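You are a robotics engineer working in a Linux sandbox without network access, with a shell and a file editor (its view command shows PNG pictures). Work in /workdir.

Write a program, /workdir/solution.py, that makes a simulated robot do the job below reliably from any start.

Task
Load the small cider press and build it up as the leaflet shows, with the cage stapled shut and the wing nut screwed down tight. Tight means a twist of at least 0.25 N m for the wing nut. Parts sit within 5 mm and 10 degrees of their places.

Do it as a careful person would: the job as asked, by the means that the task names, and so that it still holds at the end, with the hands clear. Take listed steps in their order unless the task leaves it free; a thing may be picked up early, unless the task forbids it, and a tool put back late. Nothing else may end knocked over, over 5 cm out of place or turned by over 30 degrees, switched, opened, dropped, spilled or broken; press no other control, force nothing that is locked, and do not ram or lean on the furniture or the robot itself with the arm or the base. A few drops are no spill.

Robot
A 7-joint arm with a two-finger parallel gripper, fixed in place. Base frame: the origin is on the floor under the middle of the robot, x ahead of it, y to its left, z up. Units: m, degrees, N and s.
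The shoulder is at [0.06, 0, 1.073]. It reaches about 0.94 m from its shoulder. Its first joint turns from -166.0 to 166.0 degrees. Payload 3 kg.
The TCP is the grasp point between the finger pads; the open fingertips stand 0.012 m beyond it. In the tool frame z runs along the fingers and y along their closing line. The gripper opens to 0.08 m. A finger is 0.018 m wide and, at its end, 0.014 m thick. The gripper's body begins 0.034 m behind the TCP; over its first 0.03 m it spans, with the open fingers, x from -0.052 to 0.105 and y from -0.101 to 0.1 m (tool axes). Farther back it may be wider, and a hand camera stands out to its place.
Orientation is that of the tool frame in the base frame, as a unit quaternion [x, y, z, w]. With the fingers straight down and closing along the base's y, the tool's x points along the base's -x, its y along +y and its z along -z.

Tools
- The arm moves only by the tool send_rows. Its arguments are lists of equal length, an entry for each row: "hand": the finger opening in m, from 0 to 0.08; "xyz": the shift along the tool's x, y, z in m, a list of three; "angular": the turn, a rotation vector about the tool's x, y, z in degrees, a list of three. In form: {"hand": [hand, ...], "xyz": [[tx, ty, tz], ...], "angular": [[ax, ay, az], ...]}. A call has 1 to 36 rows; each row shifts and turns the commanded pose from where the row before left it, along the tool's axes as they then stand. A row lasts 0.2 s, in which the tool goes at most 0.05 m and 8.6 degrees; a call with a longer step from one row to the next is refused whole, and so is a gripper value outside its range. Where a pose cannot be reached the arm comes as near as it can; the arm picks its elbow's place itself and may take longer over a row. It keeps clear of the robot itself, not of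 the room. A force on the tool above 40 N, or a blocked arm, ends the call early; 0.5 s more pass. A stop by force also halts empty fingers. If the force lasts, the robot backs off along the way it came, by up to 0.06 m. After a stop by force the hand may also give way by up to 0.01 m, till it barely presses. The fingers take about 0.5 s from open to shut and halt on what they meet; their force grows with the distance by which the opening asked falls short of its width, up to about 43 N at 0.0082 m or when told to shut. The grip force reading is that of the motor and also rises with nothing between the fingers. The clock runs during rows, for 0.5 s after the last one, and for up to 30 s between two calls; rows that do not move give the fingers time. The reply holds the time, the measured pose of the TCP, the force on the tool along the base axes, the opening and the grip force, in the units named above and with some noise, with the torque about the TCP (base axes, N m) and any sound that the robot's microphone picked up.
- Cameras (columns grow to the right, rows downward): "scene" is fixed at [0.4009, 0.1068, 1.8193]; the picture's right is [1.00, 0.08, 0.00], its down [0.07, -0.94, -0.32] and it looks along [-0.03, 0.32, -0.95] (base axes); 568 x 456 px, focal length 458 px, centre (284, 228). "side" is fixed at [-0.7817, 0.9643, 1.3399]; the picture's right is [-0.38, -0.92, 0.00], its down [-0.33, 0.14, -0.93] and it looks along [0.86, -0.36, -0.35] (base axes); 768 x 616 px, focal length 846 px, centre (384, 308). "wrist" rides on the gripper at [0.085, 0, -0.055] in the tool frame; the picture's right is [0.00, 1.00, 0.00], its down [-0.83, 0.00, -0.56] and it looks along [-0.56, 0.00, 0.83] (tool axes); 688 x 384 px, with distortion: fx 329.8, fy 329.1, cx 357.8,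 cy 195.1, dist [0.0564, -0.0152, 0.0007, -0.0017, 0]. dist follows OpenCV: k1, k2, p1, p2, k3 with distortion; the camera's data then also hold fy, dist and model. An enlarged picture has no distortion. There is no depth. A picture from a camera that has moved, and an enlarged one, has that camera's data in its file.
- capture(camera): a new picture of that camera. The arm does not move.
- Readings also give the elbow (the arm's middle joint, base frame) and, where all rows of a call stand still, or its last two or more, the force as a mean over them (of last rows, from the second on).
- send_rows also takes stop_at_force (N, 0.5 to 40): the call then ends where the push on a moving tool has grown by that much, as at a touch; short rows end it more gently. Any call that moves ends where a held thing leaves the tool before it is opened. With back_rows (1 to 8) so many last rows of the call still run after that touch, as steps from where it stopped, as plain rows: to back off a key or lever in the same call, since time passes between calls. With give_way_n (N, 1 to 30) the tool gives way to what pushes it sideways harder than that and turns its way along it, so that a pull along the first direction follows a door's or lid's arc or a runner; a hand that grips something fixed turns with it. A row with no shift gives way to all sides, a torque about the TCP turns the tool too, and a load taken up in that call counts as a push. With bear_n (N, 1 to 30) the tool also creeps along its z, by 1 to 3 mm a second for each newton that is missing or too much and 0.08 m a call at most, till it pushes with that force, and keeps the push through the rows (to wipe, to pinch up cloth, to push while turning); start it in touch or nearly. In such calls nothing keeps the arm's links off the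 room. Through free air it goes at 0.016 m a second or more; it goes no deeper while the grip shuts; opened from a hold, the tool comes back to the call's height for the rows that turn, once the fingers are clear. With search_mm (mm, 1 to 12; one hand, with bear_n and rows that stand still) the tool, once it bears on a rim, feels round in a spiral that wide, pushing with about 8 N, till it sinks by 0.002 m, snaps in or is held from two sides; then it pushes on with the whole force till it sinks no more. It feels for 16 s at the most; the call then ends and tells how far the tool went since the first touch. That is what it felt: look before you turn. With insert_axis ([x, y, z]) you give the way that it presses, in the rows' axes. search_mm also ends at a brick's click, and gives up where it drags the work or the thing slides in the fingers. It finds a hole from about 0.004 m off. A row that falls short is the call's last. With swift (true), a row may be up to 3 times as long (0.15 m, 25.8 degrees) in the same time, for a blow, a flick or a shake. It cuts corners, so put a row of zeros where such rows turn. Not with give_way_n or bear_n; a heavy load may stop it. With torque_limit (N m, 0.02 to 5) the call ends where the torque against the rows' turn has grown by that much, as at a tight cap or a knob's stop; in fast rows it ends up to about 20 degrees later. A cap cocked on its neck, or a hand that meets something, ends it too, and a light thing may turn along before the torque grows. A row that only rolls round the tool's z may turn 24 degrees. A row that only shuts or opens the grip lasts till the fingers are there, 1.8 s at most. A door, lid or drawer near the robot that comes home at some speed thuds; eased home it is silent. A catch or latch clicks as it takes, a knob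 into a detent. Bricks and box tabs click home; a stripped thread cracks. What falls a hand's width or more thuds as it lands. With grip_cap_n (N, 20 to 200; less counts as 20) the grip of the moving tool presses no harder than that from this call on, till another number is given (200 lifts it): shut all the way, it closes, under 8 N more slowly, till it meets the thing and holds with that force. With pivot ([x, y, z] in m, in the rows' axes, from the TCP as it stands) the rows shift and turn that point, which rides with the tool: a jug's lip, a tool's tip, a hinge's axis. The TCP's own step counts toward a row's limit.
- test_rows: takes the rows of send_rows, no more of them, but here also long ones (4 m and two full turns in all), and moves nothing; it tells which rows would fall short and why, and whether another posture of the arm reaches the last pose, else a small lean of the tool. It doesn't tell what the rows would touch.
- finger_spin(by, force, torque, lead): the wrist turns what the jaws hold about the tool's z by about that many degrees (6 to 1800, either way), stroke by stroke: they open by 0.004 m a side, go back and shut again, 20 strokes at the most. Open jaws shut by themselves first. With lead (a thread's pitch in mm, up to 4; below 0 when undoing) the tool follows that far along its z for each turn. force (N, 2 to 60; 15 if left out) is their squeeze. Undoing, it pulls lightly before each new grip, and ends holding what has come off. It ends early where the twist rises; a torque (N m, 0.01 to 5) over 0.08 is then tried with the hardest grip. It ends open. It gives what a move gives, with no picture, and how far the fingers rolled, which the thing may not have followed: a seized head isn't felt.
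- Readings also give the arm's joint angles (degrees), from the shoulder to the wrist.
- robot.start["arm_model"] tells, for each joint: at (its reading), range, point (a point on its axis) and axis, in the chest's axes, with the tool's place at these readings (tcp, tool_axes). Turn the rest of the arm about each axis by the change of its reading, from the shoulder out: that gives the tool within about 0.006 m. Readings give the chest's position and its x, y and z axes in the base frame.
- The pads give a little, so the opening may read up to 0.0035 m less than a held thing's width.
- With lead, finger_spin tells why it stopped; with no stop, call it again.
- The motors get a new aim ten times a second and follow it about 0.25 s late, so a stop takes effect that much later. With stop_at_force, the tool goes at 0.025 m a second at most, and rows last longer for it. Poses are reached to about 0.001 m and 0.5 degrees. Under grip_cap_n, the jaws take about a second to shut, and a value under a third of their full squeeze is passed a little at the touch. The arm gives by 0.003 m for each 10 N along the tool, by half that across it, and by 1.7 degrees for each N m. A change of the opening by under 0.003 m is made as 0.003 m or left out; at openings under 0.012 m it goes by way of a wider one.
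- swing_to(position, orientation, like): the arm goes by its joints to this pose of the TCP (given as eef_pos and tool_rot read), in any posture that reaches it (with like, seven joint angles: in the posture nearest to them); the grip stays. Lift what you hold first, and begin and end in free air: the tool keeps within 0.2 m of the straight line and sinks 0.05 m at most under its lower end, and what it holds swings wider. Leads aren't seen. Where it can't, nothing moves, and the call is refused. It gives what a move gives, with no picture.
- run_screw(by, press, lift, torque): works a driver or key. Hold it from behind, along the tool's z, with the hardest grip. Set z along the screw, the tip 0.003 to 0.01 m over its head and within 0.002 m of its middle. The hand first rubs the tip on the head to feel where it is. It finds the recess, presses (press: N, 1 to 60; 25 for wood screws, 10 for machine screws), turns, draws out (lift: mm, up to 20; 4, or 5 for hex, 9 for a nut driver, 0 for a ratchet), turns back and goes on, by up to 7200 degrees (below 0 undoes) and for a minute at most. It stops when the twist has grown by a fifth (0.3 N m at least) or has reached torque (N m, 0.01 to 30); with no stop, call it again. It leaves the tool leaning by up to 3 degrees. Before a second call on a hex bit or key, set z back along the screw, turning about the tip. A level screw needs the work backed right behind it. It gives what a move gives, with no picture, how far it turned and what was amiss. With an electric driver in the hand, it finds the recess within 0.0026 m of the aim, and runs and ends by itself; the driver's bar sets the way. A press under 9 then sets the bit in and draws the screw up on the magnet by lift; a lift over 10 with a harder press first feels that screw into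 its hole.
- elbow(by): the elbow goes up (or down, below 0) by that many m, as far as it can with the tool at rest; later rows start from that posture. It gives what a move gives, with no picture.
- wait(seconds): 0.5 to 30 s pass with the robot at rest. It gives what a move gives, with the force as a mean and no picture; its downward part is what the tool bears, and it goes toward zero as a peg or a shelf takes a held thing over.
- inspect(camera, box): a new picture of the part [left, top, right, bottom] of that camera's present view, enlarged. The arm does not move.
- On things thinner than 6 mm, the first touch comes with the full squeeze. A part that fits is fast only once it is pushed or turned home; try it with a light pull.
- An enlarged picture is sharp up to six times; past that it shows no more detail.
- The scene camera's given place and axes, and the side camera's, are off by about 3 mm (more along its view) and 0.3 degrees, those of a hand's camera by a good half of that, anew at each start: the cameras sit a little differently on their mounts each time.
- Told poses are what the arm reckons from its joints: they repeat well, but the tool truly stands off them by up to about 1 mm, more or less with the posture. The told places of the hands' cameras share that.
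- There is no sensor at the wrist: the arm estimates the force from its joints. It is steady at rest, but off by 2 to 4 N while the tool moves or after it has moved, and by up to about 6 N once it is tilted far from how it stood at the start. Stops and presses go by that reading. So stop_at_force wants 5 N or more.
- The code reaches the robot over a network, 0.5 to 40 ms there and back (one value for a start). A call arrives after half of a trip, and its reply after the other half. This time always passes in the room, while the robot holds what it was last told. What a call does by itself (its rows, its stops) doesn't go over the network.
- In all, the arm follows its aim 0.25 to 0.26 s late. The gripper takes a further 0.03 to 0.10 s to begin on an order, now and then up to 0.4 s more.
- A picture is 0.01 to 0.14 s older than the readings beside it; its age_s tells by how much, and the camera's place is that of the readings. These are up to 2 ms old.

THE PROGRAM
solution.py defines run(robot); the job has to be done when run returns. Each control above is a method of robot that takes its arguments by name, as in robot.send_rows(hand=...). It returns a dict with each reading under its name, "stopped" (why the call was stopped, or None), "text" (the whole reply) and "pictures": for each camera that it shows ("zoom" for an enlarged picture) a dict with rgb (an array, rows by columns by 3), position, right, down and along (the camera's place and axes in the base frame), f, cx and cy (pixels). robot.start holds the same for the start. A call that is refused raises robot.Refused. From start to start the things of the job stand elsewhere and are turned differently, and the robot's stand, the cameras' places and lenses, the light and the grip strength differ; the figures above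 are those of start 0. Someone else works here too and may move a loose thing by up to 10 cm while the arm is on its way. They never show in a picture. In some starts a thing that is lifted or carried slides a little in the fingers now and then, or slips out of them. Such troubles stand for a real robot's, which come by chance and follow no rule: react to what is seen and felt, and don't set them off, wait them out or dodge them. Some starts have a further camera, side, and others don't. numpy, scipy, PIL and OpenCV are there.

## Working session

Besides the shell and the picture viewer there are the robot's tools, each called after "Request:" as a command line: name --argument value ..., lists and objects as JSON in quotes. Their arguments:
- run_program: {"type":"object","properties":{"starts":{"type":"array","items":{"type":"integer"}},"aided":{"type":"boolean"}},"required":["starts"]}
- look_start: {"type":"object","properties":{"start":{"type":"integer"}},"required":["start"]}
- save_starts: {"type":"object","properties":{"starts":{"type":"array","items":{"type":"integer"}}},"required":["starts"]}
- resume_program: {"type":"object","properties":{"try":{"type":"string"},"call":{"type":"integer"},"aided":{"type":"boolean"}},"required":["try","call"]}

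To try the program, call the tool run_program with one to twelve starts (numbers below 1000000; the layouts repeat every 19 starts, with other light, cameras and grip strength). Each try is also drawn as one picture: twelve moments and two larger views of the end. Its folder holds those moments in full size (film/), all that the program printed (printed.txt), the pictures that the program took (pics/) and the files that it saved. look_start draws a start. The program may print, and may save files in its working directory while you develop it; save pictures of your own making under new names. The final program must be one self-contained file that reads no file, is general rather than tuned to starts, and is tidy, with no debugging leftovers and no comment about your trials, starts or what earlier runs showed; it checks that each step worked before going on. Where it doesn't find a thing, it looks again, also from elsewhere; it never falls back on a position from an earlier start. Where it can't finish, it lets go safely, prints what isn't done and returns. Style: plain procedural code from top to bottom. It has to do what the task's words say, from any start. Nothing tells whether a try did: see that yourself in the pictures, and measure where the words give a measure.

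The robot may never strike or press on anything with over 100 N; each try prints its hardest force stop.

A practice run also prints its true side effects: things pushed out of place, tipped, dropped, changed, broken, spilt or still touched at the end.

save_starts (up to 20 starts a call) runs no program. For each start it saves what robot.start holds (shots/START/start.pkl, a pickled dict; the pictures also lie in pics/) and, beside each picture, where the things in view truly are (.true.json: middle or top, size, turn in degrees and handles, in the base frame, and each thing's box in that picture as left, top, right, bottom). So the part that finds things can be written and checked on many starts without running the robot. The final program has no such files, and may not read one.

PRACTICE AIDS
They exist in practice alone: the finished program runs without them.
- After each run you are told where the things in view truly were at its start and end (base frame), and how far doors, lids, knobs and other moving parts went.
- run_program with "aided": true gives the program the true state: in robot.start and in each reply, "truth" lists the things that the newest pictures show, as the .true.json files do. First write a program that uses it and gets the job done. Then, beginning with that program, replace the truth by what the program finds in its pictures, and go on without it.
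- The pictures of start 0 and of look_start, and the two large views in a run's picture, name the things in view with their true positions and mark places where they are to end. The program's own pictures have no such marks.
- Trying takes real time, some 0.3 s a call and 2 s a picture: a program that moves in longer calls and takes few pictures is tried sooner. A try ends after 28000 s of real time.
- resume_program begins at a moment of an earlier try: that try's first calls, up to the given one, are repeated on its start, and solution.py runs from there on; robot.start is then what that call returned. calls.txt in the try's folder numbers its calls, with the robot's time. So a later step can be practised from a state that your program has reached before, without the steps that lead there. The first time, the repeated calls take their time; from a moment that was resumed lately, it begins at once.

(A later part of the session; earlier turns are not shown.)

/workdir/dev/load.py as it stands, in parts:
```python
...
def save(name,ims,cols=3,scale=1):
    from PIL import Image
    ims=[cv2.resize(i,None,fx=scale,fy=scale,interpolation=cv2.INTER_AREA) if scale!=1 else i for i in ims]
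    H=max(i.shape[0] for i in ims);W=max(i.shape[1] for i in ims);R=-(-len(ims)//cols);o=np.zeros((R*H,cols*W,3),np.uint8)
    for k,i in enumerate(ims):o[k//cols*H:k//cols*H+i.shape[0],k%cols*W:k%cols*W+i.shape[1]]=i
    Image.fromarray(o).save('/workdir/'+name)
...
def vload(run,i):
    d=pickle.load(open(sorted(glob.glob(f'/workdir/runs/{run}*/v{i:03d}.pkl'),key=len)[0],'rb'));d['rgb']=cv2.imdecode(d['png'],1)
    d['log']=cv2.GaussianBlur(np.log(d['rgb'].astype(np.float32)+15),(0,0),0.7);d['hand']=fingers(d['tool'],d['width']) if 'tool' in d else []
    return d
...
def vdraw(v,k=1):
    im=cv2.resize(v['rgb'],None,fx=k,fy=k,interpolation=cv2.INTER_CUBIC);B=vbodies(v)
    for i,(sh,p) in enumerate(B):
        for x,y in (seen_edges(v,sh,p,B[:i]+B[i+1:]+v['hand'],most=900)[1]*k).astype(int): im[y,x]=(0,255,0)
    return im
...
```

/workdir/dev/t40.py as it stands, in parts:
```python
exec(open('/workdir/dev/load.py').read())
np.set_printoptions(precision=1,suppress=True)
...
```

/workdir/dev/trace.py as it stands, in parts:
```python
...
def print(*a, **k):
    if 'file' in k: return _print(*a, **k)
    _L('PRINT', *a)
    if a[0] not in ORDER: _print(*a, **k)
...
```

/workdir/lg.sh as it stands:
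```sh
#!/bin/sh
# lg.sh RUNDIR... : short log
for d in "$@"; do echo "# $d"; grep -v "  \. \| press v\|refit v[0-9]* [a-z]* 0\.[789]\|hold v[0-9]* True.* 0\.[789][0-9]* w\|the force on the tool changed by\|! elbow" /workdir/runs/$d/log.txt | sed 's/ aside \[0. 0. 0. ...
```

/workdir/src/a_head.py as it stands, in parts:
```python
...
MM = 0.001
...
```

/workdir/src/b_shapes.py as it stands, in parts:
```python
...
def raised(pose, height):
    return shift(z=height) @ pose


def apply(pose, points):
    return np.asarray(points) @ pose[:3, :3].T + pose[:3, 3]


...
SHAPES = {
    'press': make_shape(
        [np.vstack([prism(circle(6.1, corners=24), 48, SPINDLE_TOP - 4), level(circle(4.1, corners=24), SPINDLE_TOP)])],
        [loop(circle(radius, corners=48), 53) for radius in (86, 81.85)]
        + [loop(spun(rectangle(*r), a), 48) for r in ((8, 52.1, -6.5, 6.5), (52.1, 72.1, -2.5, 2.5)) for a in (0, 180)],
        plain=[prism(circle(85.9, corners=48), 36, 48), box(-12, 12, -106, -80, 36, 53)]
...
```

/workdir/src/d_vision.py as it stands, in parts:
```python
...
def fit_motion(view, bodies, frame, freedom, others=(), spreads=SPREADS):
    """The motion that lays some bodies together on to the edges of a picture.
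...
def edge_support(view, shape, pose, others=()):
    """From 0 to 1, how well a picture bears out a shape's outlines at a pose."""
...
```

Request:
run_program --starts '[63,64,65,66,67,68,69,70,71,72,73,74]'

```text
start 63: the program ran to its end; ended at 660 s after 410 calls; force stops 0; side effects: none; picture: runs/051_start63/film.png
truly, at the start (base frame, m): pulp bundle middle [0.218, 0.456, 0.771], turned 129.0 degrees; cage half middle [0.345, 0.686, 0.786], turned 149.0 degrees; cage staple middle [-0.001, 0.723, 0.767], turned -49.0 degrees; half-moon board middle [0.217, 0.636, 0.758], turned 117.0 degrees; press block middle [0.358, 0.808, 0.75], turned 32.0 degrees; pulp bundle middle [0.43, 0.258, 0.771], turned -36.0 degrees; cage half middle [0.6, 0.467, 0.786], turned 132.0 degrees; cage staple middle [0.041, 0.76, 0.767], turned -49.0 degrees; half-moon board middle [0.481, 0.384, 0.758], turned 15.0 degrees; press block middle [0.675, 0.131, 0.75], turned -145.0 degrees; pressure plate middle [0.539, 0.193, 0.75], turned -136.0 degrees; wing nut middle [0.67, 0.37, 0.755], turned -142.0 degrees
truly, at the end (base frame, m): pulp bundle middle [0.367, 0.509, 0.815], turned 135.0 degrees; cage half middle [0.413, 0.556, 0.83], turned -45.0 degrees; cage staple middle [0.335, 0.585, 0.871], turned -46.0 degrees; half-moon board middle [0.366, 0.509, 0.864], turned 135.0 degrees; press block middle [0.375, 0.544, 0.888], turned 135.0 degrees; pulp bundle middle [0.411, 0.553, 0.815], turned -45.0 degrees; cage half middle [0.363, 0.506, 0.83], turned 135.0 degrees; cage staple middle [0.442, 0.477, 0.871], turned -44.0 degrees; half-moon board middle [0.411, 0.555, 0.864], turned -45.0 degrees; press block middle [0.401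, 0.519, 0.888], turned -44.0 degrees; pressure plate middle [0.389, 0.531, 0.908], turned -133.0 degrees; wing nut middle [0.389, 0.53, 0.934], turned -147.0 degrees; leaflet middle [0.695, 0.725, 0.873], turned -49.0 degrees
The press is built up and the wing nut is tight.

start 64: the program ran to its end; ended at 593 s after 398 calls; force stops 0; side effects: none; picture: runs/051_start64/film.png
truly, at the start (base frame, m): pulp bundle middle [0.293, 0.429, 0.771], turned 150.0 degrees; cage half middle [0.554, 0.575, 0.786], turned -47.0 degrees; cage staple middle [0.284, 0.623, 0.767], turned -10.0 degrees; half-moon board middle [0.189, 0.746, 0.758], turned -117.0 degrees; press block middle [0.082, 0.637, 0.75], turned -128.0 degrees; pulp bundle middle [0.519, 0.189, 0.771], turned 124.0 degrees; cage half middle [0.662, 0.386, 0.786], turned -37.0 degrees; cage staple middle [0.294, 0.678, 0.767], turned -10.0 degrees; half-moon board middle [0.574, 0.307, 0.758], turned -77.0 degrees; press block middle [0.378, 0.309, 0.75], turned 46.0 degrees; pressure plate middle [0.764, 0.18, 0.75], turned 123.0 degrees; wing nut middle [0.689, 0.498, 0.755], turned -24.0 degrees
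truly, at the end (base frame, m): pulp bundle middle [0.482, 0.482, 0.815], turned -46.0 degrees; cage half middle [0.484, 0.485, 0.83], turned -45.0 degrees; cage staple middle [0.406, 0.514, 0.871], turned -45.0 degrees; half-moon board middle [0.438, 0.438, 0.864], turned 135.0 degrees; press block middle [0.475, 0.446, 0.888], turned -44.0 degrees; pulp bundle middle [0.438, 0.439, 0.815], turned 134.0 degrees; cage half middle [0.435, 0.436, 0.83], turned 135.0 degrees; cage staple middle [0.514, 0.407, 0.871], turned 135.0 degrees; half-moon board middle [0.483, 0.483, 0.864], turned -45.0 degrees; press block middle [0.446, 0.474, 0.888], turned 136.0 degrees; pressure plate middle [0.46, 0.461, 0.908], turned 109.0 degrees; wing nut middle [0.46, 0.46, 0.934], turned -25.0 degrees; staple block middle [0.289, 0.651, 0.753], turned -10.0 degrees; leaflet middle [0.72, 0.68, 0.873], turned -49.0 degrees
The press is built up and the wing nut is tight.

start 65: the program ran to its end; ended at 946 s after 666 calls; force stops 0; side effects: none; picture: runs/051_start65/film.png
truly, at the start (base frame, m): pulp bundle middle [0.629, 0.229, 0.771], turned -38.0 degrees; cage half middle [0.852, 0.171, 0.786], turned 34.0 degrees; cage staple middle [0.74, 0.297, 0.767], turned -65.0 degrees; half-moon board middle [0.856, -0.005, 0.758], turned 39.0 degrees; press block middle [0.778, 0.439, 0.75], turned -146.0 degrees; pulp bundle middle [0.547, 0.037, 0.771], turned 107.0 degrees; cage half middle [0.713, -0.401, 0.786], turned -84.0 degrees; cage staple middle [0.791, 0.321, 0.767], turned -65.0 degrees; half-moon board middle [0.919, -0.215, 0.758], turned -171.0 degrees; press block middle [0.671, -0.149, 0.75], turned -84.0 degrees; pressure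 plate middle [0.565, -0.218, 0.75], turned 153.0 degrees; wing nut middle [0.562, -0.423, 0.755], turned 52.0 degrees
truly, at the end (base frame, m): pulp bundle middle [0.731, 0.0, 0.815], turned -91.0 degrees; cage half middle [0.665, -0.001, 0.83], turned 91.0 degrees; cage staple middle [0.701, -0.077, 0.871], turned 96.0 degrees; half-moon board middle [0.732, -0.001, 0.864], turned -90.0 degrees; press block middle [0.7, -0.02, 0.888], turned -89.0 degrees; pulp bundle middle [0.668, 0.0, 0.815], turned 90.0 degrees; cage half middle [0.734, 0.0, 0.83], turned -89.0 degrees; cage staple middle [0.698, 0.075, 0.871], turned -87.0 degrees; half-moon board middle [0.668, -0.002, 0.864], turned 90.0 degrees; press block middle [0.703, 0.017, 0.888], turned -90.0 degrees; pressure plate middle [0.7, -0.001, 0.908], turned 146.0 degrees; wing nut middle [0.7, 0.0, 0.934], turned 78.0 degrees; leaflet middle [1.058, 0.059, 0.873], turned -91.0 degrees; staple block middle [0.766, 0.309, 0.753], turned -65.0 degrees
The press is built up and the wing nut is tight.

start 66: the program ran to its end; ended at 661 s after 431 calls; force stops 0; side effects: none; picture: runs/051_start66/film.png
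truly, at the start (base frame, m): pulp bundle middle [0.542, 0.254, 0.771], turned 71.0 degrees; cage half middle [0.84, 0.387, 0.786], turned -31.0 degrees; cage staple middle [0.618, 0.45, 0.767], turned -103.0 degrees; half-moon board middle [0.868, 0.215, 0.758], turned -136.0 degrees; press block middle [0.667, 0.211, 0.75], turned -83.0 degrees; pulp bundle middle [0.625, -0.129, 0.771], turned -123.0 degrees; cage half middle [0.844, 0.032, 0.786], turned -122.0 degrees; cage staple middle [0.673, 0.437, 0.767], turned -103.0 degrees; half-moon board middle [0.61, -0.285, 0.758], turned -39.0 degrees; press block middle [0.581, 0.106, 0.75], turned 113.0 degrees; pressure plate middle [0.786, -0.355, 0.75], turned 161.0 degrees; wing nut middle [0.81, -0.148, 0.755], turned -53.0 degrees
truly, at the end (base frame, m): pulp bundle middle [0.668, 0.05, 0.815], turned 90.0 degrees; cage half middle [0.735, 0.05, 0.83], turned -89.0 degrees; cage staple middle [0.699, 0.126, 0.871], turned 93.0 degrees; half-moon board middle [0.668, 0.05, 0.864], turned 90.0 degrees; press block middle [0.7, 0.07, 0.888], turned -88.0 degrees; pulp bundle middle [0.731, 0.051, 0.815], turned -90.0 degrees; cage half middle [0.665, 0.049, 0.83], turned 90.0 degrees; cage staple middle [0.701, -0.027, 0.871], turned -87.0 degrees; half-moon board middle [0.732, 0.051, 0.864], turned -90.0 degrees; press block middle [0.701, 0.031, 0.888], turned 93.0 degrees; pressure plate middle [0.7, 0.051, 0.908], turned 160.0 degrees; wing nut middle [0.7, 0.05, 0.934], turned -73.0 degrees; leaflet middle [1.05, 0.055, 0.873], turned -93.0 degrees
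The press is built up and the wing nut is tight.

start 67: the program ran to its end; ended at 570 s after 380 calls; force stops 0; side effects: none; picture: runs/051_start67/film.png
truly, at the start (base frame, m): pulp bundle middle [0.4, 0.383, 0.771], turned 67.0 degrees; cage half middle [0.359, 0.776, 0.786], turned -50.0 degrees; cage staple middle [0.174, 0.595, 0.767], turned -68.0 degrees; half-moon board middle [0.338, 0.477, 0.758], turned -155.0 degrees; press block middle [0.155, 0.711, 0.75], turned 104.0 degrees; pulp bundle middle [0.536, 0.246, 0.771], turned -125.0 degrees; cage half middle [0.793, 0.352, 0.786], turned 128.0 degrees; cage staple middle [0.226, 0.616, 0.767], turned -68.0 degrees; half-moon board middle [0.653, 0.326, 0.758], turned 145.0 degrees; press block middle [0.629, 0.154, 0.75], turned 118.0 degrees; pressure plate middle [0.708, 0.039, 0.75], turned -44.0 degrees; wing nut middle [0.789, 0.087, 0.755], turned -109.0 degrees
truly, at the end (base frame, m): pulp bundle middle [0.508, 0.437, 0.815], turned 135.0 degrees; cage half middle [0.555, 0.485, 0.83], turned -46.0 degrees; cage staple middle [0.477, 0.515, 0.871], turned 137.0 degrees; half-moon board middle [0.552, 0.482, 0.864], turned -45.0 degrees; press block middle [0.517, 0.474, 0.888], turned 134.0 degrees; pulp bundle middle [0.552, 0.482, 0.815], turned -44.0 degrees; cage half middle [0.505, 0.435, 0.83], turned 134.0 degrees; cage staple middle [0.582, 0.405, 0.871], turned -44.0 degrees; half-moon board middle [0.508, 0.437, 0.864], turned 135.0 degrees; press block middle [0.546, 0.447, 0.888], turned 136.0 degrees; pressure plate middle [0.531, 0.46, 0.908], turned -59.0 degrees; wing nut middle [0.53, 0.46, 0.934], turned -118.0 degrees; leaflet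 middle [0.739, 0.712, 0.873], turned -49.0 degrees
The press is built up and the wing nut is tight.

start 68: the program ran to its end; ended at 751 s after 497 calls; force stops 0; side effects: none; picture: runs/051_start68/film.png
truly, at the start (base frame, m): pulp bundle middle [0.228, 0.522, 0.771], turned 34.0 degrees; cage half middle [0.36, 0.704, 0.786], turned 137.0 degrees; cage staple middle [0.191, 0.753, 0.767], turned -23.0 degrees; half-moon board middle [0.314, 0.385, 0.758], turned 1.0 degrees; press block middle [0.155, 0.607, 0.75], turned -121.0 degrees; pulp bundle middle [0.626, 0.075, 0.771], turned 147.0 degrees; cage half middle [0.66, 0.435, 0.786], turned 47.0 degrees; cage staple middle [0.213, 0.804, 0.767], turned -23.0 degrees; half-moon board middle [0.536, 0.579, 0.758], turned -77.0 degrees; press block middle [0.511, 0.371, 0.75], turned -172.0 degrees; pressure plate middle [0.772, 0.13, 0.75], turned -50.0 degrees; wing nut middle [0.484, 0.246, 0.755], turned -39.0 degrees
truly, at the end (base frame, m): pulp bundle middle [0.446, 0.516, 0.815], turned -44.0 degrees; cage half middle [0.4, 0.47, 0.83], turned 134.0 degrees; cage staple middle [0.477, 0.441, 0.871], turned -42.0 degrees; half-moon board middle [0.448, 0.518, 0.864], turned -45.0 degrees; press block middle [0.439, 0.482, 0.888], turned -45.0 degrees; pulp bundle middle [0.403, 0.475, 0.815], turned 135.0 degrees; cage half middle [0.45, 0.52, 0.83], turned -46.0 degrees; cage staple middle [0.372, 0.55, 0.871], turned -42.0 degrees; half-moon board middle [0.403, 0.473, 0.864], turned 135.0 degrees; press block middle [0.412, 0.509, 0.888], turned -45.0 degrees; pressure plate middle [0.425, 0.496, 0.908], turned -41.0 degrees; wing nut middle [0.424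, 0.495, 0.934], turned -61.0 degrees; leaflet middle [0.695, 0.719, 0.873], turned -45.0 degrees
The press is built up and the wing nut is tight.

start 69: the program ran to its end; ended at 597 s after 393 calls; force stops 0; side effects: none; picture: runs/051_start69/film.png
truly, at the start (base frame, m): pulp bundle middle [0.246, 0.452, 0.771], turned 155.0 degrees; cage half middle [0.342, 0.731, 0.786], turned -149.0 degrees; cage staple middle [0.112, 0.734, 0.767], turned -7.0 degrees; half-moon board middle [0.409, 0.615, 0.758], turned 134.0 degrees; press block middle [0.155, 0.53, 0.75], turned -61.0 degrees; pulp bundle middle [0.505, 0.288, 0.771], turned 97.0 degrees; cage half middle [0.714, 0.392, 0.786], turned 96.0 degrees; cage staple middle [0.118, 0.789, 0.767], turned -7.0 degrees; half-moon board middle [0.744, 0.1, 0.758], turned -152.0 degrees; press block middle [0.569, 0.339, 0.75], turned 41.0 degrees; pressure plate middle [0.577, 0.101, 0.75], turned -138.0 degrees; wing nut middle [0.624, 0.21, 0.755], turned -88.0 degrees
truly, at the end (base frame, m): pulp bundle middle [0.402, 0.473, 0.815], turned 135.0 degrees; cage half middle [0.449, 0.52, 0.83], turned -44.0 degrees; cage staple middle [0.48, 0.442, 0.871], turned 134.0 degrees; half-moon board middle [0.448, 0.517, 0.864], turned -45.0 degrees; press block middle [0.439, 0.481, 0.888], turned -45.0 degrees; pulp bundle middle [0.446, 0.516, 0.815], turned -45.0 degrees; cage half middle [0.4, 0.47, 0.83], turned 136.0 degrees; cage staple middle [0.371, 0.547, 0.871], turned -45.0 degrees; half-moon board middle [0.403, 0.472, 0.864], turned 135.0 degrees; press block middle [0.411, 0.507, 0.888], turned 136.0 degrees; pressure plate middle [0.425, 0.495, 0.908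], turned -132.0 degrees; wing nut middle [0.424, 0.495, 0.934], turned -93.0 degrees; leaflet middle [0.636, 0.774, 0.873], turned -41.0 degrees
The press is built up and the wing nut is tight.

start 70: the program ran to its end; ended at 577 s after 376 calls; force stops 0; side effects: none; picture: runs/051_start70/film.png
truly, at the start (base frame, m): pulp bundle middle [0.187, 0.453, 0.771], turned -153.0 degrees; cage half middle [0.475, 0.581, 0.786], turned 167.0 degrees; cage staple middle [0.209, 0.668, 0.767], turned -28.0 degrees; half-moon board middle [0.265, 0.564, 0.758], turned 82.0 degrees; press block middle [0.039, 0.604, 0.75], turned -94.0 degrees; pulp bundle middle [0.237, 0.384, 0.771], turned 43.0 degrees; cage half middle [0.591, 0.437, 0.786], turned -156.0 degrees; cage staple middle [0.235, 0.718, 0.767], turned -28.0 degrees; half-moon board middle [0.394, 0.282, 0.758], turned 105.0 degrees; press block middle [0.613, 0.206, 0.75], turned -65.0 degrees; pressure plate middle [0.625, 0.034, 0.75], turned 119.0 degrees; wing nut middle [0.444, 0.131, 0.755], turned 124.0 degrees
truly, at the end (base frame, m): pulp bundle middle [0.367, 0.438, 0.815], turned 135.0 degrees; cage half middle [0.364, 0.434, 0.83], turned 136.0 degrees; cage staple middle [0.335, 0.512, 0.871], turned -46.0 degrees; half-moon board middle [0.366, 0.437, 0.864], turned 135.0 degrees; press block middle [0.376, 0.474, 0.888], turned -44.0 degrees; pulp bundle middle [0.412, 0.482, 0.815], turned -44.0 degrees; cage half middle [0.414, 0.484, 0.83], turned -44.0 degrees; cage staple middle [0.444, 0.407, 0.871], turned -45.0 degrees; half-moon board middle [0.411, 0.482, 0.864], turned -45.0 degrees; press block middle [0.404, 0.447, 0.888], turned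 -45.0 degrees; pressure plate middle [0.388, 0.459, 0.908], turned 122.0 degrees; wing nut middle [0.389, 0.46, 0.934], turned 120.0 degrees; leaflet middle [0.662, 0.669, 0.873], turned -45.0 degrees; staple block middle [0.222, 0.693, 0.753], turned -28.0 degrees
The press is built up and the wing nut is tight.

start 71: the program ran to its end; ended at 574 s after 381 calls; force stops 0; side effects: none; picture: runs/051_start71/film.png
truly, at the start (base frame, m): pulp bundle middle [0.225, 0.594, 0.771], turned 52.0 degrees; cage half middle [0.226, 0.738, 0.786], turned -151.0 degrees; cage staple middle [0.091, 0.584, 0.767], turned -36.0 degrees; half-moon board middle [0.0, 0.734, 0.758], turned -7.0 degrees; press block middle [0.212, 0.48, 0.75], turned 114.0 degrees; pulp bundle middle [0.372, 0.34, 0.771], turned -3.0 degrees; cage half middle [0.532, 0.478, 0.786], turned -137.0 degrees; cage staple middle [0.124, 0.63, 0.767], turned -36.0 degrees; half-moon board middle [0.591, 0.309, 0.758], turned -91.0 degrees; press block middle [0.704, 0.363, 0.75], turned -117.0 degrees; pressure plate middle [0.576, 0.1, 0.75], turned -116.0 degrees; wing nut middle [0.651, 0.477, 0.755], turned -159.0 degrees
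truly, at the end (base frame, m): pulp bundle middle [0.368, 0.509, 0.815], turned 134.0 degrees; cage half middle [0.364, 0.505, 0.83], turned 135.0 degrees; cage staple middle [0.443, 0.477, 0.871], turned -48.0 degrees; half-moon board middle [0.412, 0.553, 0.864], turned -45.0 degrees; press block middle [0.404, 0.518, 0.888], turned 135.0 degrees; pulp bundle middle [0.411, 0.552, 0.815], turned -44.0 degrees; cage half middle [0.414, 0.554, 0.83], turned -44.0 degrees; cage staple middle [0.335, 0.583, 0.871], turned -49.0 degrees; half-moon board middle [0.367, 0.509, 0.864], turned 135.0 degrees; press block middle [0.376, 0.545, 0.888], turned -46.0 degrees; pressure plate middle [0.39, 0.531, 0.908], turned -102.0 degrees; wing nut middle [0.389, 0.53, 0.934], turned 177.0 degrees; leaflet middle [0.575, 0.765, 0.873], turned -42.0 degrees; staple block middle [0.108, 0.607, 0.753], turned -36.0 degrees
The press is built up and the wing nut is tight.

start 72: the program ran to its end; ended at 581 s after 373 calls; force stops 0; side effects: none; picture: runs/051_start72/film.png
truly, at the start (base frame, m): pulp bundle middle [0.165, 0.557, 0.771], turned 38.0 degrees; cage half middle [0.336, 0.6, 0.786], turned -140.0 degrees; cage staple middle [0.14, 0.67, 0.767], turned -15.0 degrees; half-moon board middle [0.401, 0.528, 0.758], turned -139.0 degrees; press block middle [0.012, 0.635, 0.75], turned -66.0 degrees; pulp bundle middle [0.43, 0.219, 0.771], turned 100.0 degrees; cage half middle [0.547, 0.362, 0.786], turned 61.0 degrees; cage staple middle [0.154, 0.724, 0.767], turned -15.0 degrees; half-moon board middle [0.568, 0.17, 0.758], turned 52.0 degrees; press block middle [0.63, 0.05, 0.75], turned 25.0 degrees; pressure plate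 middle [0.808, 0.202, 0.75], turned 64.0 degrees; wing nut middle [0.682, 0.21, 0.755], turned 163.0 degrees
truly, at the end (base frame, m): pulp bundle middle [0.411, 0.41, 0.815], turned -44.0 degrees; cage half middle [0.364, 0.364, 0.83], turned 134.0 degrees; cage staple middle [0.337, 0.443, 0.871], turned -46.0 degrees; half-moon board middle [0.412, 0.411, 0.864], turned -45.0 degrees; press block middle [0.376, 0.404, 0.888], turned -46.0 degrees; pulp bundle middle [0.367, 0.366, 0.815], turned 135.0 degrees; cage half middle [0.415, 0.413, 0.83], turned -46.0 degrees; cage staple middle [0.442, 0.334, 0.871], turned -45.0 degrees; half-moon board middle [0.367, 0.366, 0.864], turned 135.0 degrees; press block middle [0.402, 0.374, 0.888], turned 134.0 degrees; pressure plate middle [0.388, 0.388, 0.908], turned 77.0 degrees; wing nut middle [0.389, 0.389, 0.934], turned 154.0 degrees; leaflet middle [0.601, 0.676, 0.873], turned -41.0 degrees
The press is built up and the wing nut is tight.

start 73: the program ran to its end; ended at 623 s after 407 calls; force stops 0; side effects: none; picture: runs/051_start73/film.png
truly, at the start (base frame, m): pulp bundle middle [0.198, 0.59, 0.771], turned 139.0 degrees; cage half middle [0.524, 0.667, 0.786], turned 146.0 degrees; cage staple middle [0.161, 0.693, 0.767], turned -42.0 degrees; half-moon board middle [0.343, 0.77, 0.758], turned -78.0 degrees; press block middle [0.152, 0.832, 0.75], turned -77.0 degrees; pulp bundle middle [0.39, 0.389, 0.771], turned -30.0 degrees; cage half middle [0.738, 0.444, 0.786], turned 95.0 degrees; cage staple middle [0.199, 0.734, 0.767], turned -42.0 degrees; half-moon board middle [0.634, 0.35, 0.758], turned -37.0 degrees; press block middle [0.79, 0.24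, 0.75], turned -20.0 degrees; pressure plate middle [0.547, 0.214, 0.75], turned -73.0 degrees; wing nut middle [0.701, 0.219, 0.755], turned -45.0 degrees
truly, at the end (base frame, m): pulp bundle middle [0.473, 0.474, 0.815], turned 135.0 degrees; cage half middle [0.519, 0.521, 0.83], turned -45.0 degrees; cage staple middle [0.442, 0.55, 0.871], turned -41.0 degrees; half-moon board middle [0.474, 0.473, 0.864], turned 135.0 degrees; press block middle [0.51, 0.483, 0.888], turned -44.0 degrees; pulp bundle middle [0.517, 0.517, 0.815], turned -44.0 degrees; cage half middle [0.471, 0.47, 0.83], turned 135.0 degrees; cage staple middle [0.549, 0.442, 0.871], turned -41.0 degrees; half-moon board middle [0.518, 0.518, 0.864], turned -45.0 degrees; press block middle [0.483, 0.51, 0.888], turned -43.0 degrees; pressure plate middle [0.495, 0.496, 0.908], turned -68.0 degrees; wing nut middle [0.495, 0.495, 0.934], turned -60.0 degrees; leaflet middle [0.672, 0.805, 0.873], turned -40.0 degrees
The press is built up and the wing nut is tight.

start 74: the program ran to its end; ended at 629 s after 406 calls; force stops 0; side effects: none; picture: runs/051_start74/film.png
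truly, at the start (base frame, m): pulp bundle middle [0.339, 0.514, 0.771], turned -75.0 degrees; cage half middle [0.508, 0.628, 0.786], turned 79.0 degrees; cage staple middle [0.286, 0.661, 0.767], turned -28.0 degrees; half-moon board middle [0.157, 0.747, 0.758], turned 71.0 degrees; press block middle [0.212, 0.609, 0.75], turned 37.0 degrees; pulp bundle middle [0.691, 0.255, 0.771], turned -50.0 degrees; cage half middle [0.897, 0.277, 0.786], turned 36.0 degrees; cage staple middle [0.312, 0.711, 0.767], turned -28.0 degrees; half-moon board middle [0.415, 0.353, 0.758], turned 144.0 degrees; press block middle [0.544, 0.326, 0.75], turned 30.0 degrees; pressure plate middle [0.61, 0.177, 0.75], turned -103.0 degrees; wing nut middle [0.687, 0.431, 0.755], turned 9.0 degrees
truly, at the end (base frame, m): pulp bundle middle [0.509, 0.437, 0.815], turned 135.0 degrees; cage half middle [0.505, 0.434, 0.83], turned 135.0 degrees; cage staple middle [0.583, 0.406, 0.871], turned -44.0 degrees; half-moon board middle [0.554, 0.482, 0.864], turned -45.0 degrees; press block middle [0.545, 0.446, 0.888], turned -45.0 degrees; pulp bundle middle [0.553, 0.482, 0.815], turned -44.0 degrees; cage half middle [0.555, 0.484, 0.83], turned -45.0 degrees; cage staple middle [0.476, 0.513, 0.871], turned -45.0 degrees; half-moon board middle [0.508, 0.437, 0.864], turned 135.0 degrees; press block middle [0.517, 0.473, 0.888], turned 135.0 degrees; pressure plate middle [0.53, 0.459, 0.908], turned -96.0 degrees; wing nut middle [0.53, 0.46, 0.934], turned -4.0 degrees; leaflet middle [0.765, 0.713, 0.873], turned -42.0 degrees; staple block middle [0.299, 0.686, 0.753], turned -28.0 degrees
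The press is built up and the wing nut is tight.
```

```bash
cd /workdir && W=150 ./lg.sh 051_start63 051_start64 051_start65 051_start66 051_start67 051_start68 051_start69 051_start70 051_start71 051_start72 051_start73 051_start74 | grep -v "nut gap\|found v[0-9]* \[\]" | grep -v " True \[\|== pick\|survey\|refit v[0-9]* [a-z]* 0\.[56]\|== screw\|torque grew\|is built up\|lower False calls 1$\|travel failed"
```

```text
# 051_start63
238 == bench [0.17 0.6 ]
404 tighten True 0.04
410 end 660.1
# 051_start64
147   ! send_rows {} ['stopped in row 7: the held thing left the tool']
148 == look round ['staple']
152 found v32 [('staple', [0.284, 0.623, 0.768], 169, np.False_)]
392 tighten True -0.1
398 end 593.3
# 051_start65
130 staple False [-1.2 -0.4  0. ] 7.4
149 staple False [-0.5 -0.6  0. ] 7.9
167 staple False [-0.5 -0.5  0. ] 6.4
187 staple False [-0.4 -0.5  0. ] 7.4
206 staple False [-0.3 -0.2 -0. ] 7.8
225 staple False [-0.2 -0.3  0. ] 7.1
244 staple False [-0.1 -0.4 -0. ] 7.3
264 staple False [-0.8 -0.4  0. ] 6.6
283 staple False [-1.  -0.8  0. ] 6.9
304 staple False [-0.8 -0.8  0. ] 6.9
345 staple False [1.  1.5 0. ] 6.1
375 == bench [ 0.75 -0.19]
417 == bench [0.64 0.18]
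459 == bench [ 0.62 -0.28]
499 == bench [0.62 0.24]
660 tighten True 0.04
666 end 945.7
# 051_start66
106 == bench [ 0.63 -0.15]
209 == bench [0.6  0.31]
269 == bench [0.59 0.22]
425 tighten True -0.03
431 end 661.4
# 051_start67
374 tighten True 0.095
380 end 569.6
# 051_start68
116 lower False calls 37
116 == bench [0.62 0.23]
163 == bench [0.62 0.26]
266 == bench [0.56 0.34]
357   ! send_rows {} ['stopped in row 5: the held thing left the tool']
358 == look round ['plate']
365 found v80 [('plate', [0.712, 0.195, 0.751], 11, None)]
491 tighten True -0.05
497 end 751.3
# 051_start69
118 lower True calls 18
387 tighten True 0.06
393 end 596.9
# 051_start70
370 tighten True 0.13
376 end 576.6
# 051_start71
50 refit v10 bundle 0 [0. 0. 0.] [ 0.  0. -0.]
375 tighten True -0.07
381 end 573.6
# 051_start72
367 tighten True -0.06
373 end 580.7
# 051_start73
184 == bench [0.22 0.55]
243 == bench [0.21 0.6 ]
401 tighten True 0.04
407 end 622.5
# 051_start74
105 == bench [0.73 0.27]
400 tighten True 0.08
406 end 629.3
```

```bash
cd /workdir && for s in 57 58 59 60 61 62 63 64 65 66 67 68 69 70 71 72 73 74; do d=$(ls -d runs/05[01]_start$s); echo -n "$s "; grep "PRINT \(cage\|staple\|block\)" $d/log.txt | sed 's/.*PRINT //; s/ True//; s/cage/c/; s/staple/s/; s/block/b/; s/ *-\?0\. *\]/]/; s/  */ /g' | awk '{if($1!=p||n<1||$0~/False/&&0){if($1==p)n++;else n=0;printf "%s | ",$0};p=$1}'; echo; done | cut -c1-200; awk -F'[][ ]' '$2>=86 && $2<=132' runs/051_start65/log.txt | grep -v "elbow" | sed 's/ M \[[^]]*\]//; s/ q \[.*//; s/ aside \[0. 0. 0.\]//; s/^\[\([0-9]*\) [0-9]*s\]/\1/' | cut -c1-170 | grep -v "  \. " 
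```

```text
57 c [0.3 0.8] -0.4 | c [-0. 0.8] 0.1 | s [ 0.3 -0.5] -1.5 | s [ 1. -0.7] -1.6 | b [ 0.5 -1.] 0.7 | b [-0.5 0.2] -0.4 | 
58 c [0.4 1.3] 0.4 | c [0.1 0.8] 0.3 | s [-0.2 -0.8] -1.6 | s [0.2 0.3] -0.9 | b [-0.2 -0.4] 0.2 | b [-0.2 0.2] 0.4 | 
59 c [ 0.4 0.8] 0.3 | c [0.3 1.2] -0.1 | s [-1. -1.] -2.2 | s [-0.2 -0.4] -2.5 | b [-0. -0.1] -0.0 | b [ 0.8 -0.3] -0.9 | 
60 c [0.4 1.5] 0.1 | c [0.3 0.5] 0.2 | s [-0.7 -0.4] -1.5 | s [0.5 0.2] -2.2 | b [-0.5 -0.3] -1.5 | b [0.4 0.3] -2.4 | 
61 c [-0.2 1.4] -0.3 | c [-0.4 0.] -0.0 | s [-0.4 1.6] 1.3 | s [0.4 0.7] 2.2 | b [0.3 0.] 0.0 | b [-0.7 0.4] -0.6 | 
62 c [ 1. -1.] -0.2 | c [0.4 1.] 0.6 | s [ 0.2 0.5] -3.4 | s [ 0.4 -1.5] -4.0 | b [ 1.2 -0.1] -1.2 | b [ 0.3 1.5] -1.6 | 
63 c [-0.1 1.2] -0.2 | c [0.5 0.6] 0.3 | s [0.2 0.3] -0.8 | s [1.3 0.6] -3.9 | b [1.3 0.3] 1.2 | b [-0.1 -0.] 0.5 | 
64 c [-0.5 0.3] 0.1 | c [0.7 0.5] -0.1 | s [-0.1 0.5] -0.0 | s [ 1.3 -0.1] -1.1 | b [-1.3 -0.8] 0.9 | b [ 0.2 -0.5] 0.8 | 
65 c [-2.3 0.4] -0.5 | c [-0.3 1.4] 0.8 | s False [-1.2 -0.4] 7.4 | s False [-0.5 -0.6] 7.9 | b [-1. -0.7] -0.3 | b [ 1.2 -0.2] 0.7 | 
66 c [-1. 0.7] -0.7 | c [-0.2 0.8] 0.8 | s [-0.6 0.1] 3.1 | s [-1.3 -0.] 3.5 | b [ 0.5 -1.3] 2.7 | b [ 1.1 -0.5] 2.1 | 
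67 c [0.8 0.2] 0.1 | c [0.1 1.3] -0.0 | s [0.9 0.8] -2.3 | s [-0.3 -0.1] -2.6 | b [0.4 0.1] -0.7 | b [-0.5 -0.3] 0.5 | 
68 c [-0.2 1.1] -0.2 | c [0.2 0.4] -0.3 | s [-0.8 0.3] -0.2 | s [-0.4 0.4] -0.9 | b [-0.5 -0.4] -0.9 | b [-0.7 -0.3] -0.7 | 
69 c [-0.2 2.1] 0.2 | c [ 0.1 0.7] 0.2 | s [ 0.9 -0.] 2.7 | s [-0.4 0.9] 2.1 | b [-0.7 2.4] -0.2 | b [-0.5 0.4] 0.6 | 
70 c [-0.6 0.9] -0.3 | c [0.8 1.6] 0.2 | s [-0.7 -0.8] 1.4 | s [ 0.4 -0.2] 1.6 | b [-0.3 -0.4] 0.3 | b [-0.4 -0.2] 0.3 | 
71 c [0.2 1.1] 0.2 | c [1.9 0.6] 0.9 | s [-0.4 -1.] -4.4 | s [-0.7 1.2] -4.4 | b [ 0.6 -0.1] -1.2 | b [ 0.2 -0.5] -0.7 | 
72 c [-0.4 1.3] -0.3 | c [1.5 0.3] -0.3 | s [-1.4 1.1] -3.2 | s [-1.1 -0.2] -3.9 | b [0.1 0.2] -1.4 | b [-1.2 0.8] -1.0 | 
73 c [-0.1 1.7] 0.0 | c [ 0.6 0.6] 0.7 | s [-0.4 0.] 0.5 | s [ 1.1 1.5] 0.7 | b [-0.3 -0.3] 1.8 | b [-0.2 0.1] 1.4 | 
74 c [-0.8 1.2] -0.8 | c [0.3 0.9] 0.2 | s [ 0.3 -0.8] 0.4 | s [-1.4 0.4] 2.1 | b [ 0.9 -0.2] -0.4 | b [-0.9 -0.4] -0.7 | 
87 press v19 ['[-0.4 -0.2  0. ] [ 0.  0. -0.]']
87 refit v19 cage 0.76 [-2.3 -0.3 -0. ] [-0.  -0.  -0.5]
87 PRINT cage True [-2.3  0.4 -0. ] -0.5
87 == pick cage [0.853, 0.171, 0.786] at [ 0. 61. 86.] lean 45 skew (0, 0) cost 2.8 t 143.6
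90 refit v20 cage 0.77 [-0.2  1.   0. ] [-0.   0.   0.2]
92 refit v21 cage 0.74 [0.1 0.2 0. ] [ 0.  -0.  -0.3]
97 hold v22 True [0.7 0.2 0.9] [ 1.4  0.5 -1.1] 0.66 w 0.0097
99 hold v23 True [0.1 0.1 0.1] [ 0.1  0.2 -0.4] 0.83 w 0.0096
99 press v23 ['[-0.2  0.4 -0. ] [ 0. -0.  0.]']
103   ! send_rows {'stop_at_force': 8} ['stopped in row 4: the force on the tool changed by as much as was asked']
108 press v24 ['[-0.1 -0.2 -0. ] [ 0. -0.  0.]']
108 refit v24 cage 0.7 [-0.3  0.7  0. ] [ 0.  -0.   0.8]
108 PRINT cage True [-0.3  1.4  0. ] 0.8
108 == pick staple [0.741, 0.299, 0.767] at [ 0.  0. 16.] lean 0 skew (0, 0) cost 0.3 t 184.7
111 refit v25 staple 0.78 [ 0.2  1.4 -0. ] [-0.  -0.   1.8]
113 refit v26 staple 0.83 [-0.2  0.1  0. ] [ 0.  -0.  -0.8]
118 hold v27 True [-0.2  0.5 -0.3] [-0.1  1.6 -0.2] 0.76 w 0.028
122 hold v28 True [-0.  -0.1 -0. ] [-0.1  4.   0.2] 0.83 w 0.028
122 press v28 ['[ 0.6  0.3 -0. ] [ 0.  0. -0.]', '[ 0.7 -0.1  0. ] [0. 0. 0.]', '[-0.6 -0.3 -0. ] [-0.  -0.   0.1]']
126   ! send_rows {'stop_at_force': 8} ['stopped in row 11: the force on the tool changed by as much as was asked']
130 press v29 ['[-0.6  0.1  0. ] [ 0. -0. -0.]']
130 refit v29 staple 0.74 [-0.4 -0.   0. ] [-0.   0.   0.3]
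130 PRINT staple False [-1.2 -0.4  0. ] 7.4
130 == pick staple [0.699, -0.073, 0.871] at [ 0.  0. 16.] lean 0 skew (0, 0) cost 0.0 t 216.4
```

```bash
cd /workdir && awk -F'[][ ]' '$2>=66 && $2<=160' runs/051_start68/log.txt | grep -v "elbow" | sed 's/ M \[[^]]*\]//; s/ q \[.*//; s/ aside \[0. 0. 0.\]//; s/^\[\([0-9]*\) [0-9]*s\]/\1/' | cut -c1-150 | grep -v "  \. [12] rows\|press v" | head -90
```

```text
66   . 3 rows err [-0.3  0.2 -0.5] 0.2 z 171.2 F [-3.4  1.2 -3.2] w 0.0493
67 refit v14 bundle 0.9 [ 0.1  0.3 -0. ] [0.  0.  0.7]
67 PRINT bundle True [ 0.1  3.4 -0. ] 0.7
67 == pick cage [0.361, 0.702, 0.786] at [ 0. 61. 86.] lean 45 skew (0, 0) cost 1.4 t 102.8
68   . 12 rows err [-0.1  0.3 -0.2] 0.2 z 155.8 F [-3.1  1.   0.2] w 0.0493
72 refit v15 cage 0.87 [ 1.9 -1.5  0. ] [-0.   0.   0.3]
73   . 10 rows err [ 0.3 -0.  -0.2] 0.2 z 113.8 F [-2.2  0.   0.8] w 0.0234
74 refit v16 cage 0.86 [ 0.  -0.1  0. ] [-0.  0. -0.]
75   . 6 rows err [ 0.6 -0.  -0.3] 0.2 z 85.7 F [-0.6  0.9  3. ] w 0.0234
78   . 7 rows err [ 0.1 -0.1 -0.1] 0.4 z 118.9 F [-2.6  0.2 -3.9] w 0.0096
79 hold v17 True [ 0.2 -0.4  0.2] [ 0.8  0.1 -0.4] 0.87 w 0.0096
80   . 25 rows err [0.1 0.4 0.2] 0.4 z 153.8 F [-1.3  2.7 -1.4] w 0.0096
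81 hold v18 True [ 0. -0.  0.] [ 0.  -0.1 -0. ] 0.88 w 0.0096
82   . 11 rows err [ 0.1  0.  -0.1] 0.3 z 136.0 F [-1.8  0.1 -1.5] w 0.0096
83   ! send_rows {'stop_at_force': 8} ['stopped in row 4: the force on the tool changed by as much as was asked']
83   . 4 rows err [0.6 0.5 6.4] 0.5 z 133.0 F [-2.3 -0.6 -0.8] w 0.0096
84   . 5 rows err [-0.1 -0.9  0.3] 0.7 z 153.9 F [-1.3  2.1 -4.9] w 0.0096
86 hold v19 True [ 0.2 -0.1  0.2] [-0.1 -0.1  0.6] 0.79 w 0.0096
87   . 11 rows err [-0.4 -0.7  0.4] 0.5 z 136.6 F [-0.6  2.2 -3.2] w 0.0096
90   ! send_rows {'stop_at_force': 8} ['stopped in row 4: the force on the tool changed by as much as was asked']
90   . 4 rows err [0.4 0.2 6.3] 0.3 z 133.0 F [-0.3  2.3  0.4] w 0.0096
91   . 5 rows err [ 0.1 -0.4  0.1] 0.2 z 153.8 F [-2.2  0.  -4.8] w 0.0096
93 hold v20 True [ 0. -0.  0.] [ 0.1 -0.6  0.1] 0.8 w 0.0096
94   . 11 rows err [ 0.6 -0.1 -0.4] 0.5 z 135.8 F [ 0.1  0.3 -2.3] w 0.0096
97   ! send_rows {'stop_at_force': 8} ['stopped in row 4: the force on the tool changed by as much as was asked']
97   . 4 rows err [0.7 0.4 6. ] 0.4 z 132.7 F [ 0.  -1.1 -1.3] w 0.0096
98   . 5 rows err [-0.9  0.1  0.3] 0.3 z 154.0 F [-2.9  0.2 -5.5] w 0.0096
100 hold v21 True [ 0.  -0.1  0. ] [ 0.1 -0.6  0.1] 0.82 w 0.0096
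101   . 11 rows err [-1.4 -0.2 -0.1] 0.5 z 136.1 F [-1.7  0.1 -3.4] w 0.0096
104   ! send_rows {'stop_at_force': 8} ['stopped in row 4: the force on the tool changed by as much as was asked']
104   . 4 rows err [-0.2  0.5  6.3] 0.2 z 133.0 F [-2.9  0.7  1.1] w 0.0096
105   . 5 rows err [ 0.2 -0.1 -0.4] 0.2 z 153.3 F [-1.9  0.3 -3.7] w 0.0096
107 hold v22 True [-0.1  0.  -0.1] [ 0.1 -0.4  0.1] 0.82 w 0.0096
108   . 11 rows err [-0.1 -0.5 -0.2] 0.1 z 136.0 F [-0.4  0.  -2.9] w 0.0096
109   ! send_rows {'stop_at_force': 8} ['stopped in row 4: the force on the tool changed by as much as was asked']
109   . 4 rows err [0.7 0.2 6.1] 0.1 z 132.8 F [-1.6 -0.9 -0.5] w 0.0096
110   . 5 rows err [-0.7 -1.  -0.2] 0.5 z 153.5 F [-1.9  1.4 -2.4] w 0.0096
112 hold v23 True [ 0.2 -0.   0.2] [-0.  -0.6  0.2] 0.82 w 0.0096
113   . 11 rows err [-0.5 -1.  -0.2] 0.4 z 136.0 F [-1.2  1.3 -2.3] w 0.0096
115   ! send_rows {'stop_at_force': 8} ['stopped in row 4: the force on the tool changed by as much as was asked']
115   . 4 rows err [0.3 0.3 6.2] 0.2 z 132.9 F [-1.5  0.6 -0.2] w 0.0096
116   . 5 rows err [-0.6 -0.5 -0.4] 0.2 z 153.3 F [-3.7  1.1 -2.8] w 0.0096
116 lower False calls 37
116 == bench [0.62 0.23]
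117   . 19 rows err [ 1.7 -0.1  0.6] 0.3 z 108.3 F [-0.3  3.1 -1.3] w 0.009
120 hold v24 True [-6.8  0.2  5.7] [-0.7 -1.6 -0.4] 0.83 w 0.009
122 hold v25 True [0.2 0.1 0.2] [-0.  -0.2  0.1] 0.84 w 0.009
123   . 5 rows err [ 0.2  0.6 -0.3] 0.2 z 100.2 F [-3.5  1.1 -1.3] w 0.009
126   ! send_rows {'stop_at_force': 8} ['stopped in row 4: the force on the tool changed by as much as was asked']
126   . 4 rows err [-0.2 -0.4  4.2] 0.3 z 95.7 F [-1.6  1.1  0.3] w 0.009
128   . 5 rows err [-0.3  0.2  0.2] 0.2 z 120.9 F [-1.2  0.3 -0.5] w 0.0131
129   . 3 rows err [-0.4  0.2  0.2] 0.2 z 165.9 F [-2.   0.9 -1.5] w 0.0131
130 refit v26 cage 0.86 [-0.1  0.2  0. ] [-0.  0. -0.]
130 == pick cage [0.595, 0.21, 0.786] at [ 0. 61. 86.] lean 52 skew (0, 0) cost 0.7 t 187.1
133 refit v27 cage 0.87 [ 0.  -0.1  0. ] [-0.   0.   0.1]
134   . 10 rows err [-0.8  0.2 -0.1] 0.4 z 113.9 F [-1.8  0.   0.9] w 0.023
135 refit v28 cage 0.86 [-0.   0.2  0. ] [-0.   0.  -0.3]
136   . 6 rows err [-0.1  0.2  0.2] 0.3 z 86.2 F [0.3 1.4 0.6] w 0.023
138   . 7 rows err [-0.5  0.4 -0.1] 0.3 z 118.9 F [-2.6  0.  -3.6] w 0.0099
139 hold v29 True [0.1 0.3 0.1] [ 2.2  0.  -1.6] 0.81 w 0.0099
140   . 19 rows err [-0.4  0.7 -0.4] 0.0 z 153.8 F [-1.  -0.1 -2.8] w 0.0099
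141 hold v30 True [-0.   0.1 -0. ] [ 0.3 -0.2  0. ] 0.89 w 0.0099
142   . 11 rows err [-0.3  0.4 -0. ] 0.3 z 136.7 F [-2.4  2.3 -0.6] w 0.0099
143   ! send_rows {'stop_at_force': 8} ['stopped in row 4: the force on the tool changed by as much as was asked']
143   . 4 rows err [0.2 0.8 2.8] 0.3 z 130.0 F [-1.5 -0.5  1.1] w 0.0099
146   . 5 rows err [-0.4 -0.1  0.4] 0.5 z 156.0 F [-1.6  1.1 -3.3] w 0.0138
147   . 3 rows err [-0.6  0.   0.4] 0.5 z 201.0 F [-1.3  1.9 -2.1] w 0.0138
148 refit v31 cage 0.86 [-0.2  0.4  0. ] [-0.  -0.  -0.2]
148 PRINT cage True [-0.2  1.1  0. ] -0.2
148 == pick cage [0.658, 0.434, 0.786] at [ 0. 61. 86.] lean 0 skew (0, 0) cost 0.1 t 211.5
149   . 35 rows err [-1.  -0.9 -0.3] 0.2 z 155.7 F [-2.   1.4 -1. ] w 0.0138
155 refit v32 cage 0.82 [ 1.4 -1.7 -0. ] [ 0.  -0.  -0.2]
156   . 10 rows err [ 0.3  0.2 -0.8] 0.1 z 113.2 F [-1.5 -0.3  0.1] w 0.023
157 refit v33 cage 0.77 [-0.1  0.   0. ] [ 0.  -0.   0.2]
158   . 6 rows err [ 0.5  0.7 -0.3] 0.3 z 85.7 F [-1.4 -1.8  1. ] w 0.023
```

```bash
cd /workdir && export OMP_NUM_THREADS=1 OPENBLAS_NUM_THREADS=1 && cat > dev/t41.py <<'E'
exec(open('/workdir/dev/load.py').read())
np.set_printoptions(precision=1,suppress=True)
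run=sys.argv[1]
for i in map(int,sys.argv[2:]):
    v=vload(run,i); t=v['things'][v['held'][0]]; sh=SHAPES[t['kind']]; last=v['tool']@t['in_hand']; out=[]
    for dz in (3,0,-3,-6):
        p=raised(last,dz*MM)
        for _ in range(2): p=fit_motion(v,[(sh,p)],v['tool'],(5,0.7,5,1.5,8,2))@p
        out.append((round(edge_support(v,sh,p),2),((apply(p,sh['middle'])-apply(last,sh['middle']))/MM).round(1).tolist()))
    print(i,round(edge_support(v,sh,last),2),out)
E
python3 dev/t41.py 051_start68 17 18 19 20 23 24 25 29 30;  cat > /tmp/s.py <<'E'
exec(open('/workdir/dev/load.py').read())
save('a.png',[vdraw(vload('051_start68',i)) for i in (18,23,30,31)],2,1)
E
python3 /tmp/s.py
```

```text
17 0.43 [(0.87, [-1.0, 0.1, -0.4]), (0.87, [-1.0, 0.1, -0.4]), (0.87, [-1.0, 0.1, -0.4]), (0.88, [-1.0, 0.1, -0.4])]
18 0.87 [(0.88, [-0.0, 0.1, -0.2]), (0.88, [-0.0, 0.1, -0.2]), (0.88, [-0.0, 0.1, -0.2]), (0.88, [-0.0, 0.1, -0.2])]
19 0.74 [(0.86, [-0.7, 1.0, -3.2]), (0.86, [-0.7, 1.0, -3.2]), (0.86, [-0.7, 1.0, -3.2]), (0.86, [-0.7, 1.0, -3.2])]
20 0.76 [(0.87, [-0.3, 0.9, -3.2]), (0.87, [-0.3, 0.9, -3.2]), (0.87, [-0.3, 0.9, -3.3]), (0.87, [-0.3, 0.9, -3.2])]
23 0.77 [(0.86, [0.1, 1.2, -2.9]), (0.87, [0.1, 1.3, -3.1]), (0.87, [0.1, 1.3, -3.1]), (0.87, [0.1, 1.3, -3.1])]
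24 0.47 [(0.57, [0.8, 0.8, 0.8]), (0.61, [0.2, 1.2, -5.6]), (0.79, [0.9, 0.1, -10.2]), (0.84, [1.8, 0.1, -9.8])]
25 0.82 [(0.85, [0.1, 0.6, -1.0]), (0.85, [0.1, 0.6, -1.0]), (0.85, [0.1, 0.6, -1.0]), (0.85, [0.1, 0.6, -1.0])]
29 0.35 [(0.81, [-0.9, 2.2, -1.2]), (0.85, [-1.0, 1.3, -0.6]), (0.85, [-1.0, 1.3, -0.6]), (0.84, [-1.0, 1.0, -0.7])]
30 0.84 [(0.9, [0.1, 0.3, -0.7]), (0.9, [0.1, 0.3, -0.7]), (0.9, [0.1, 0.3, -0.7]), (0.9, [0.1, 0.3, -0.7])]
```

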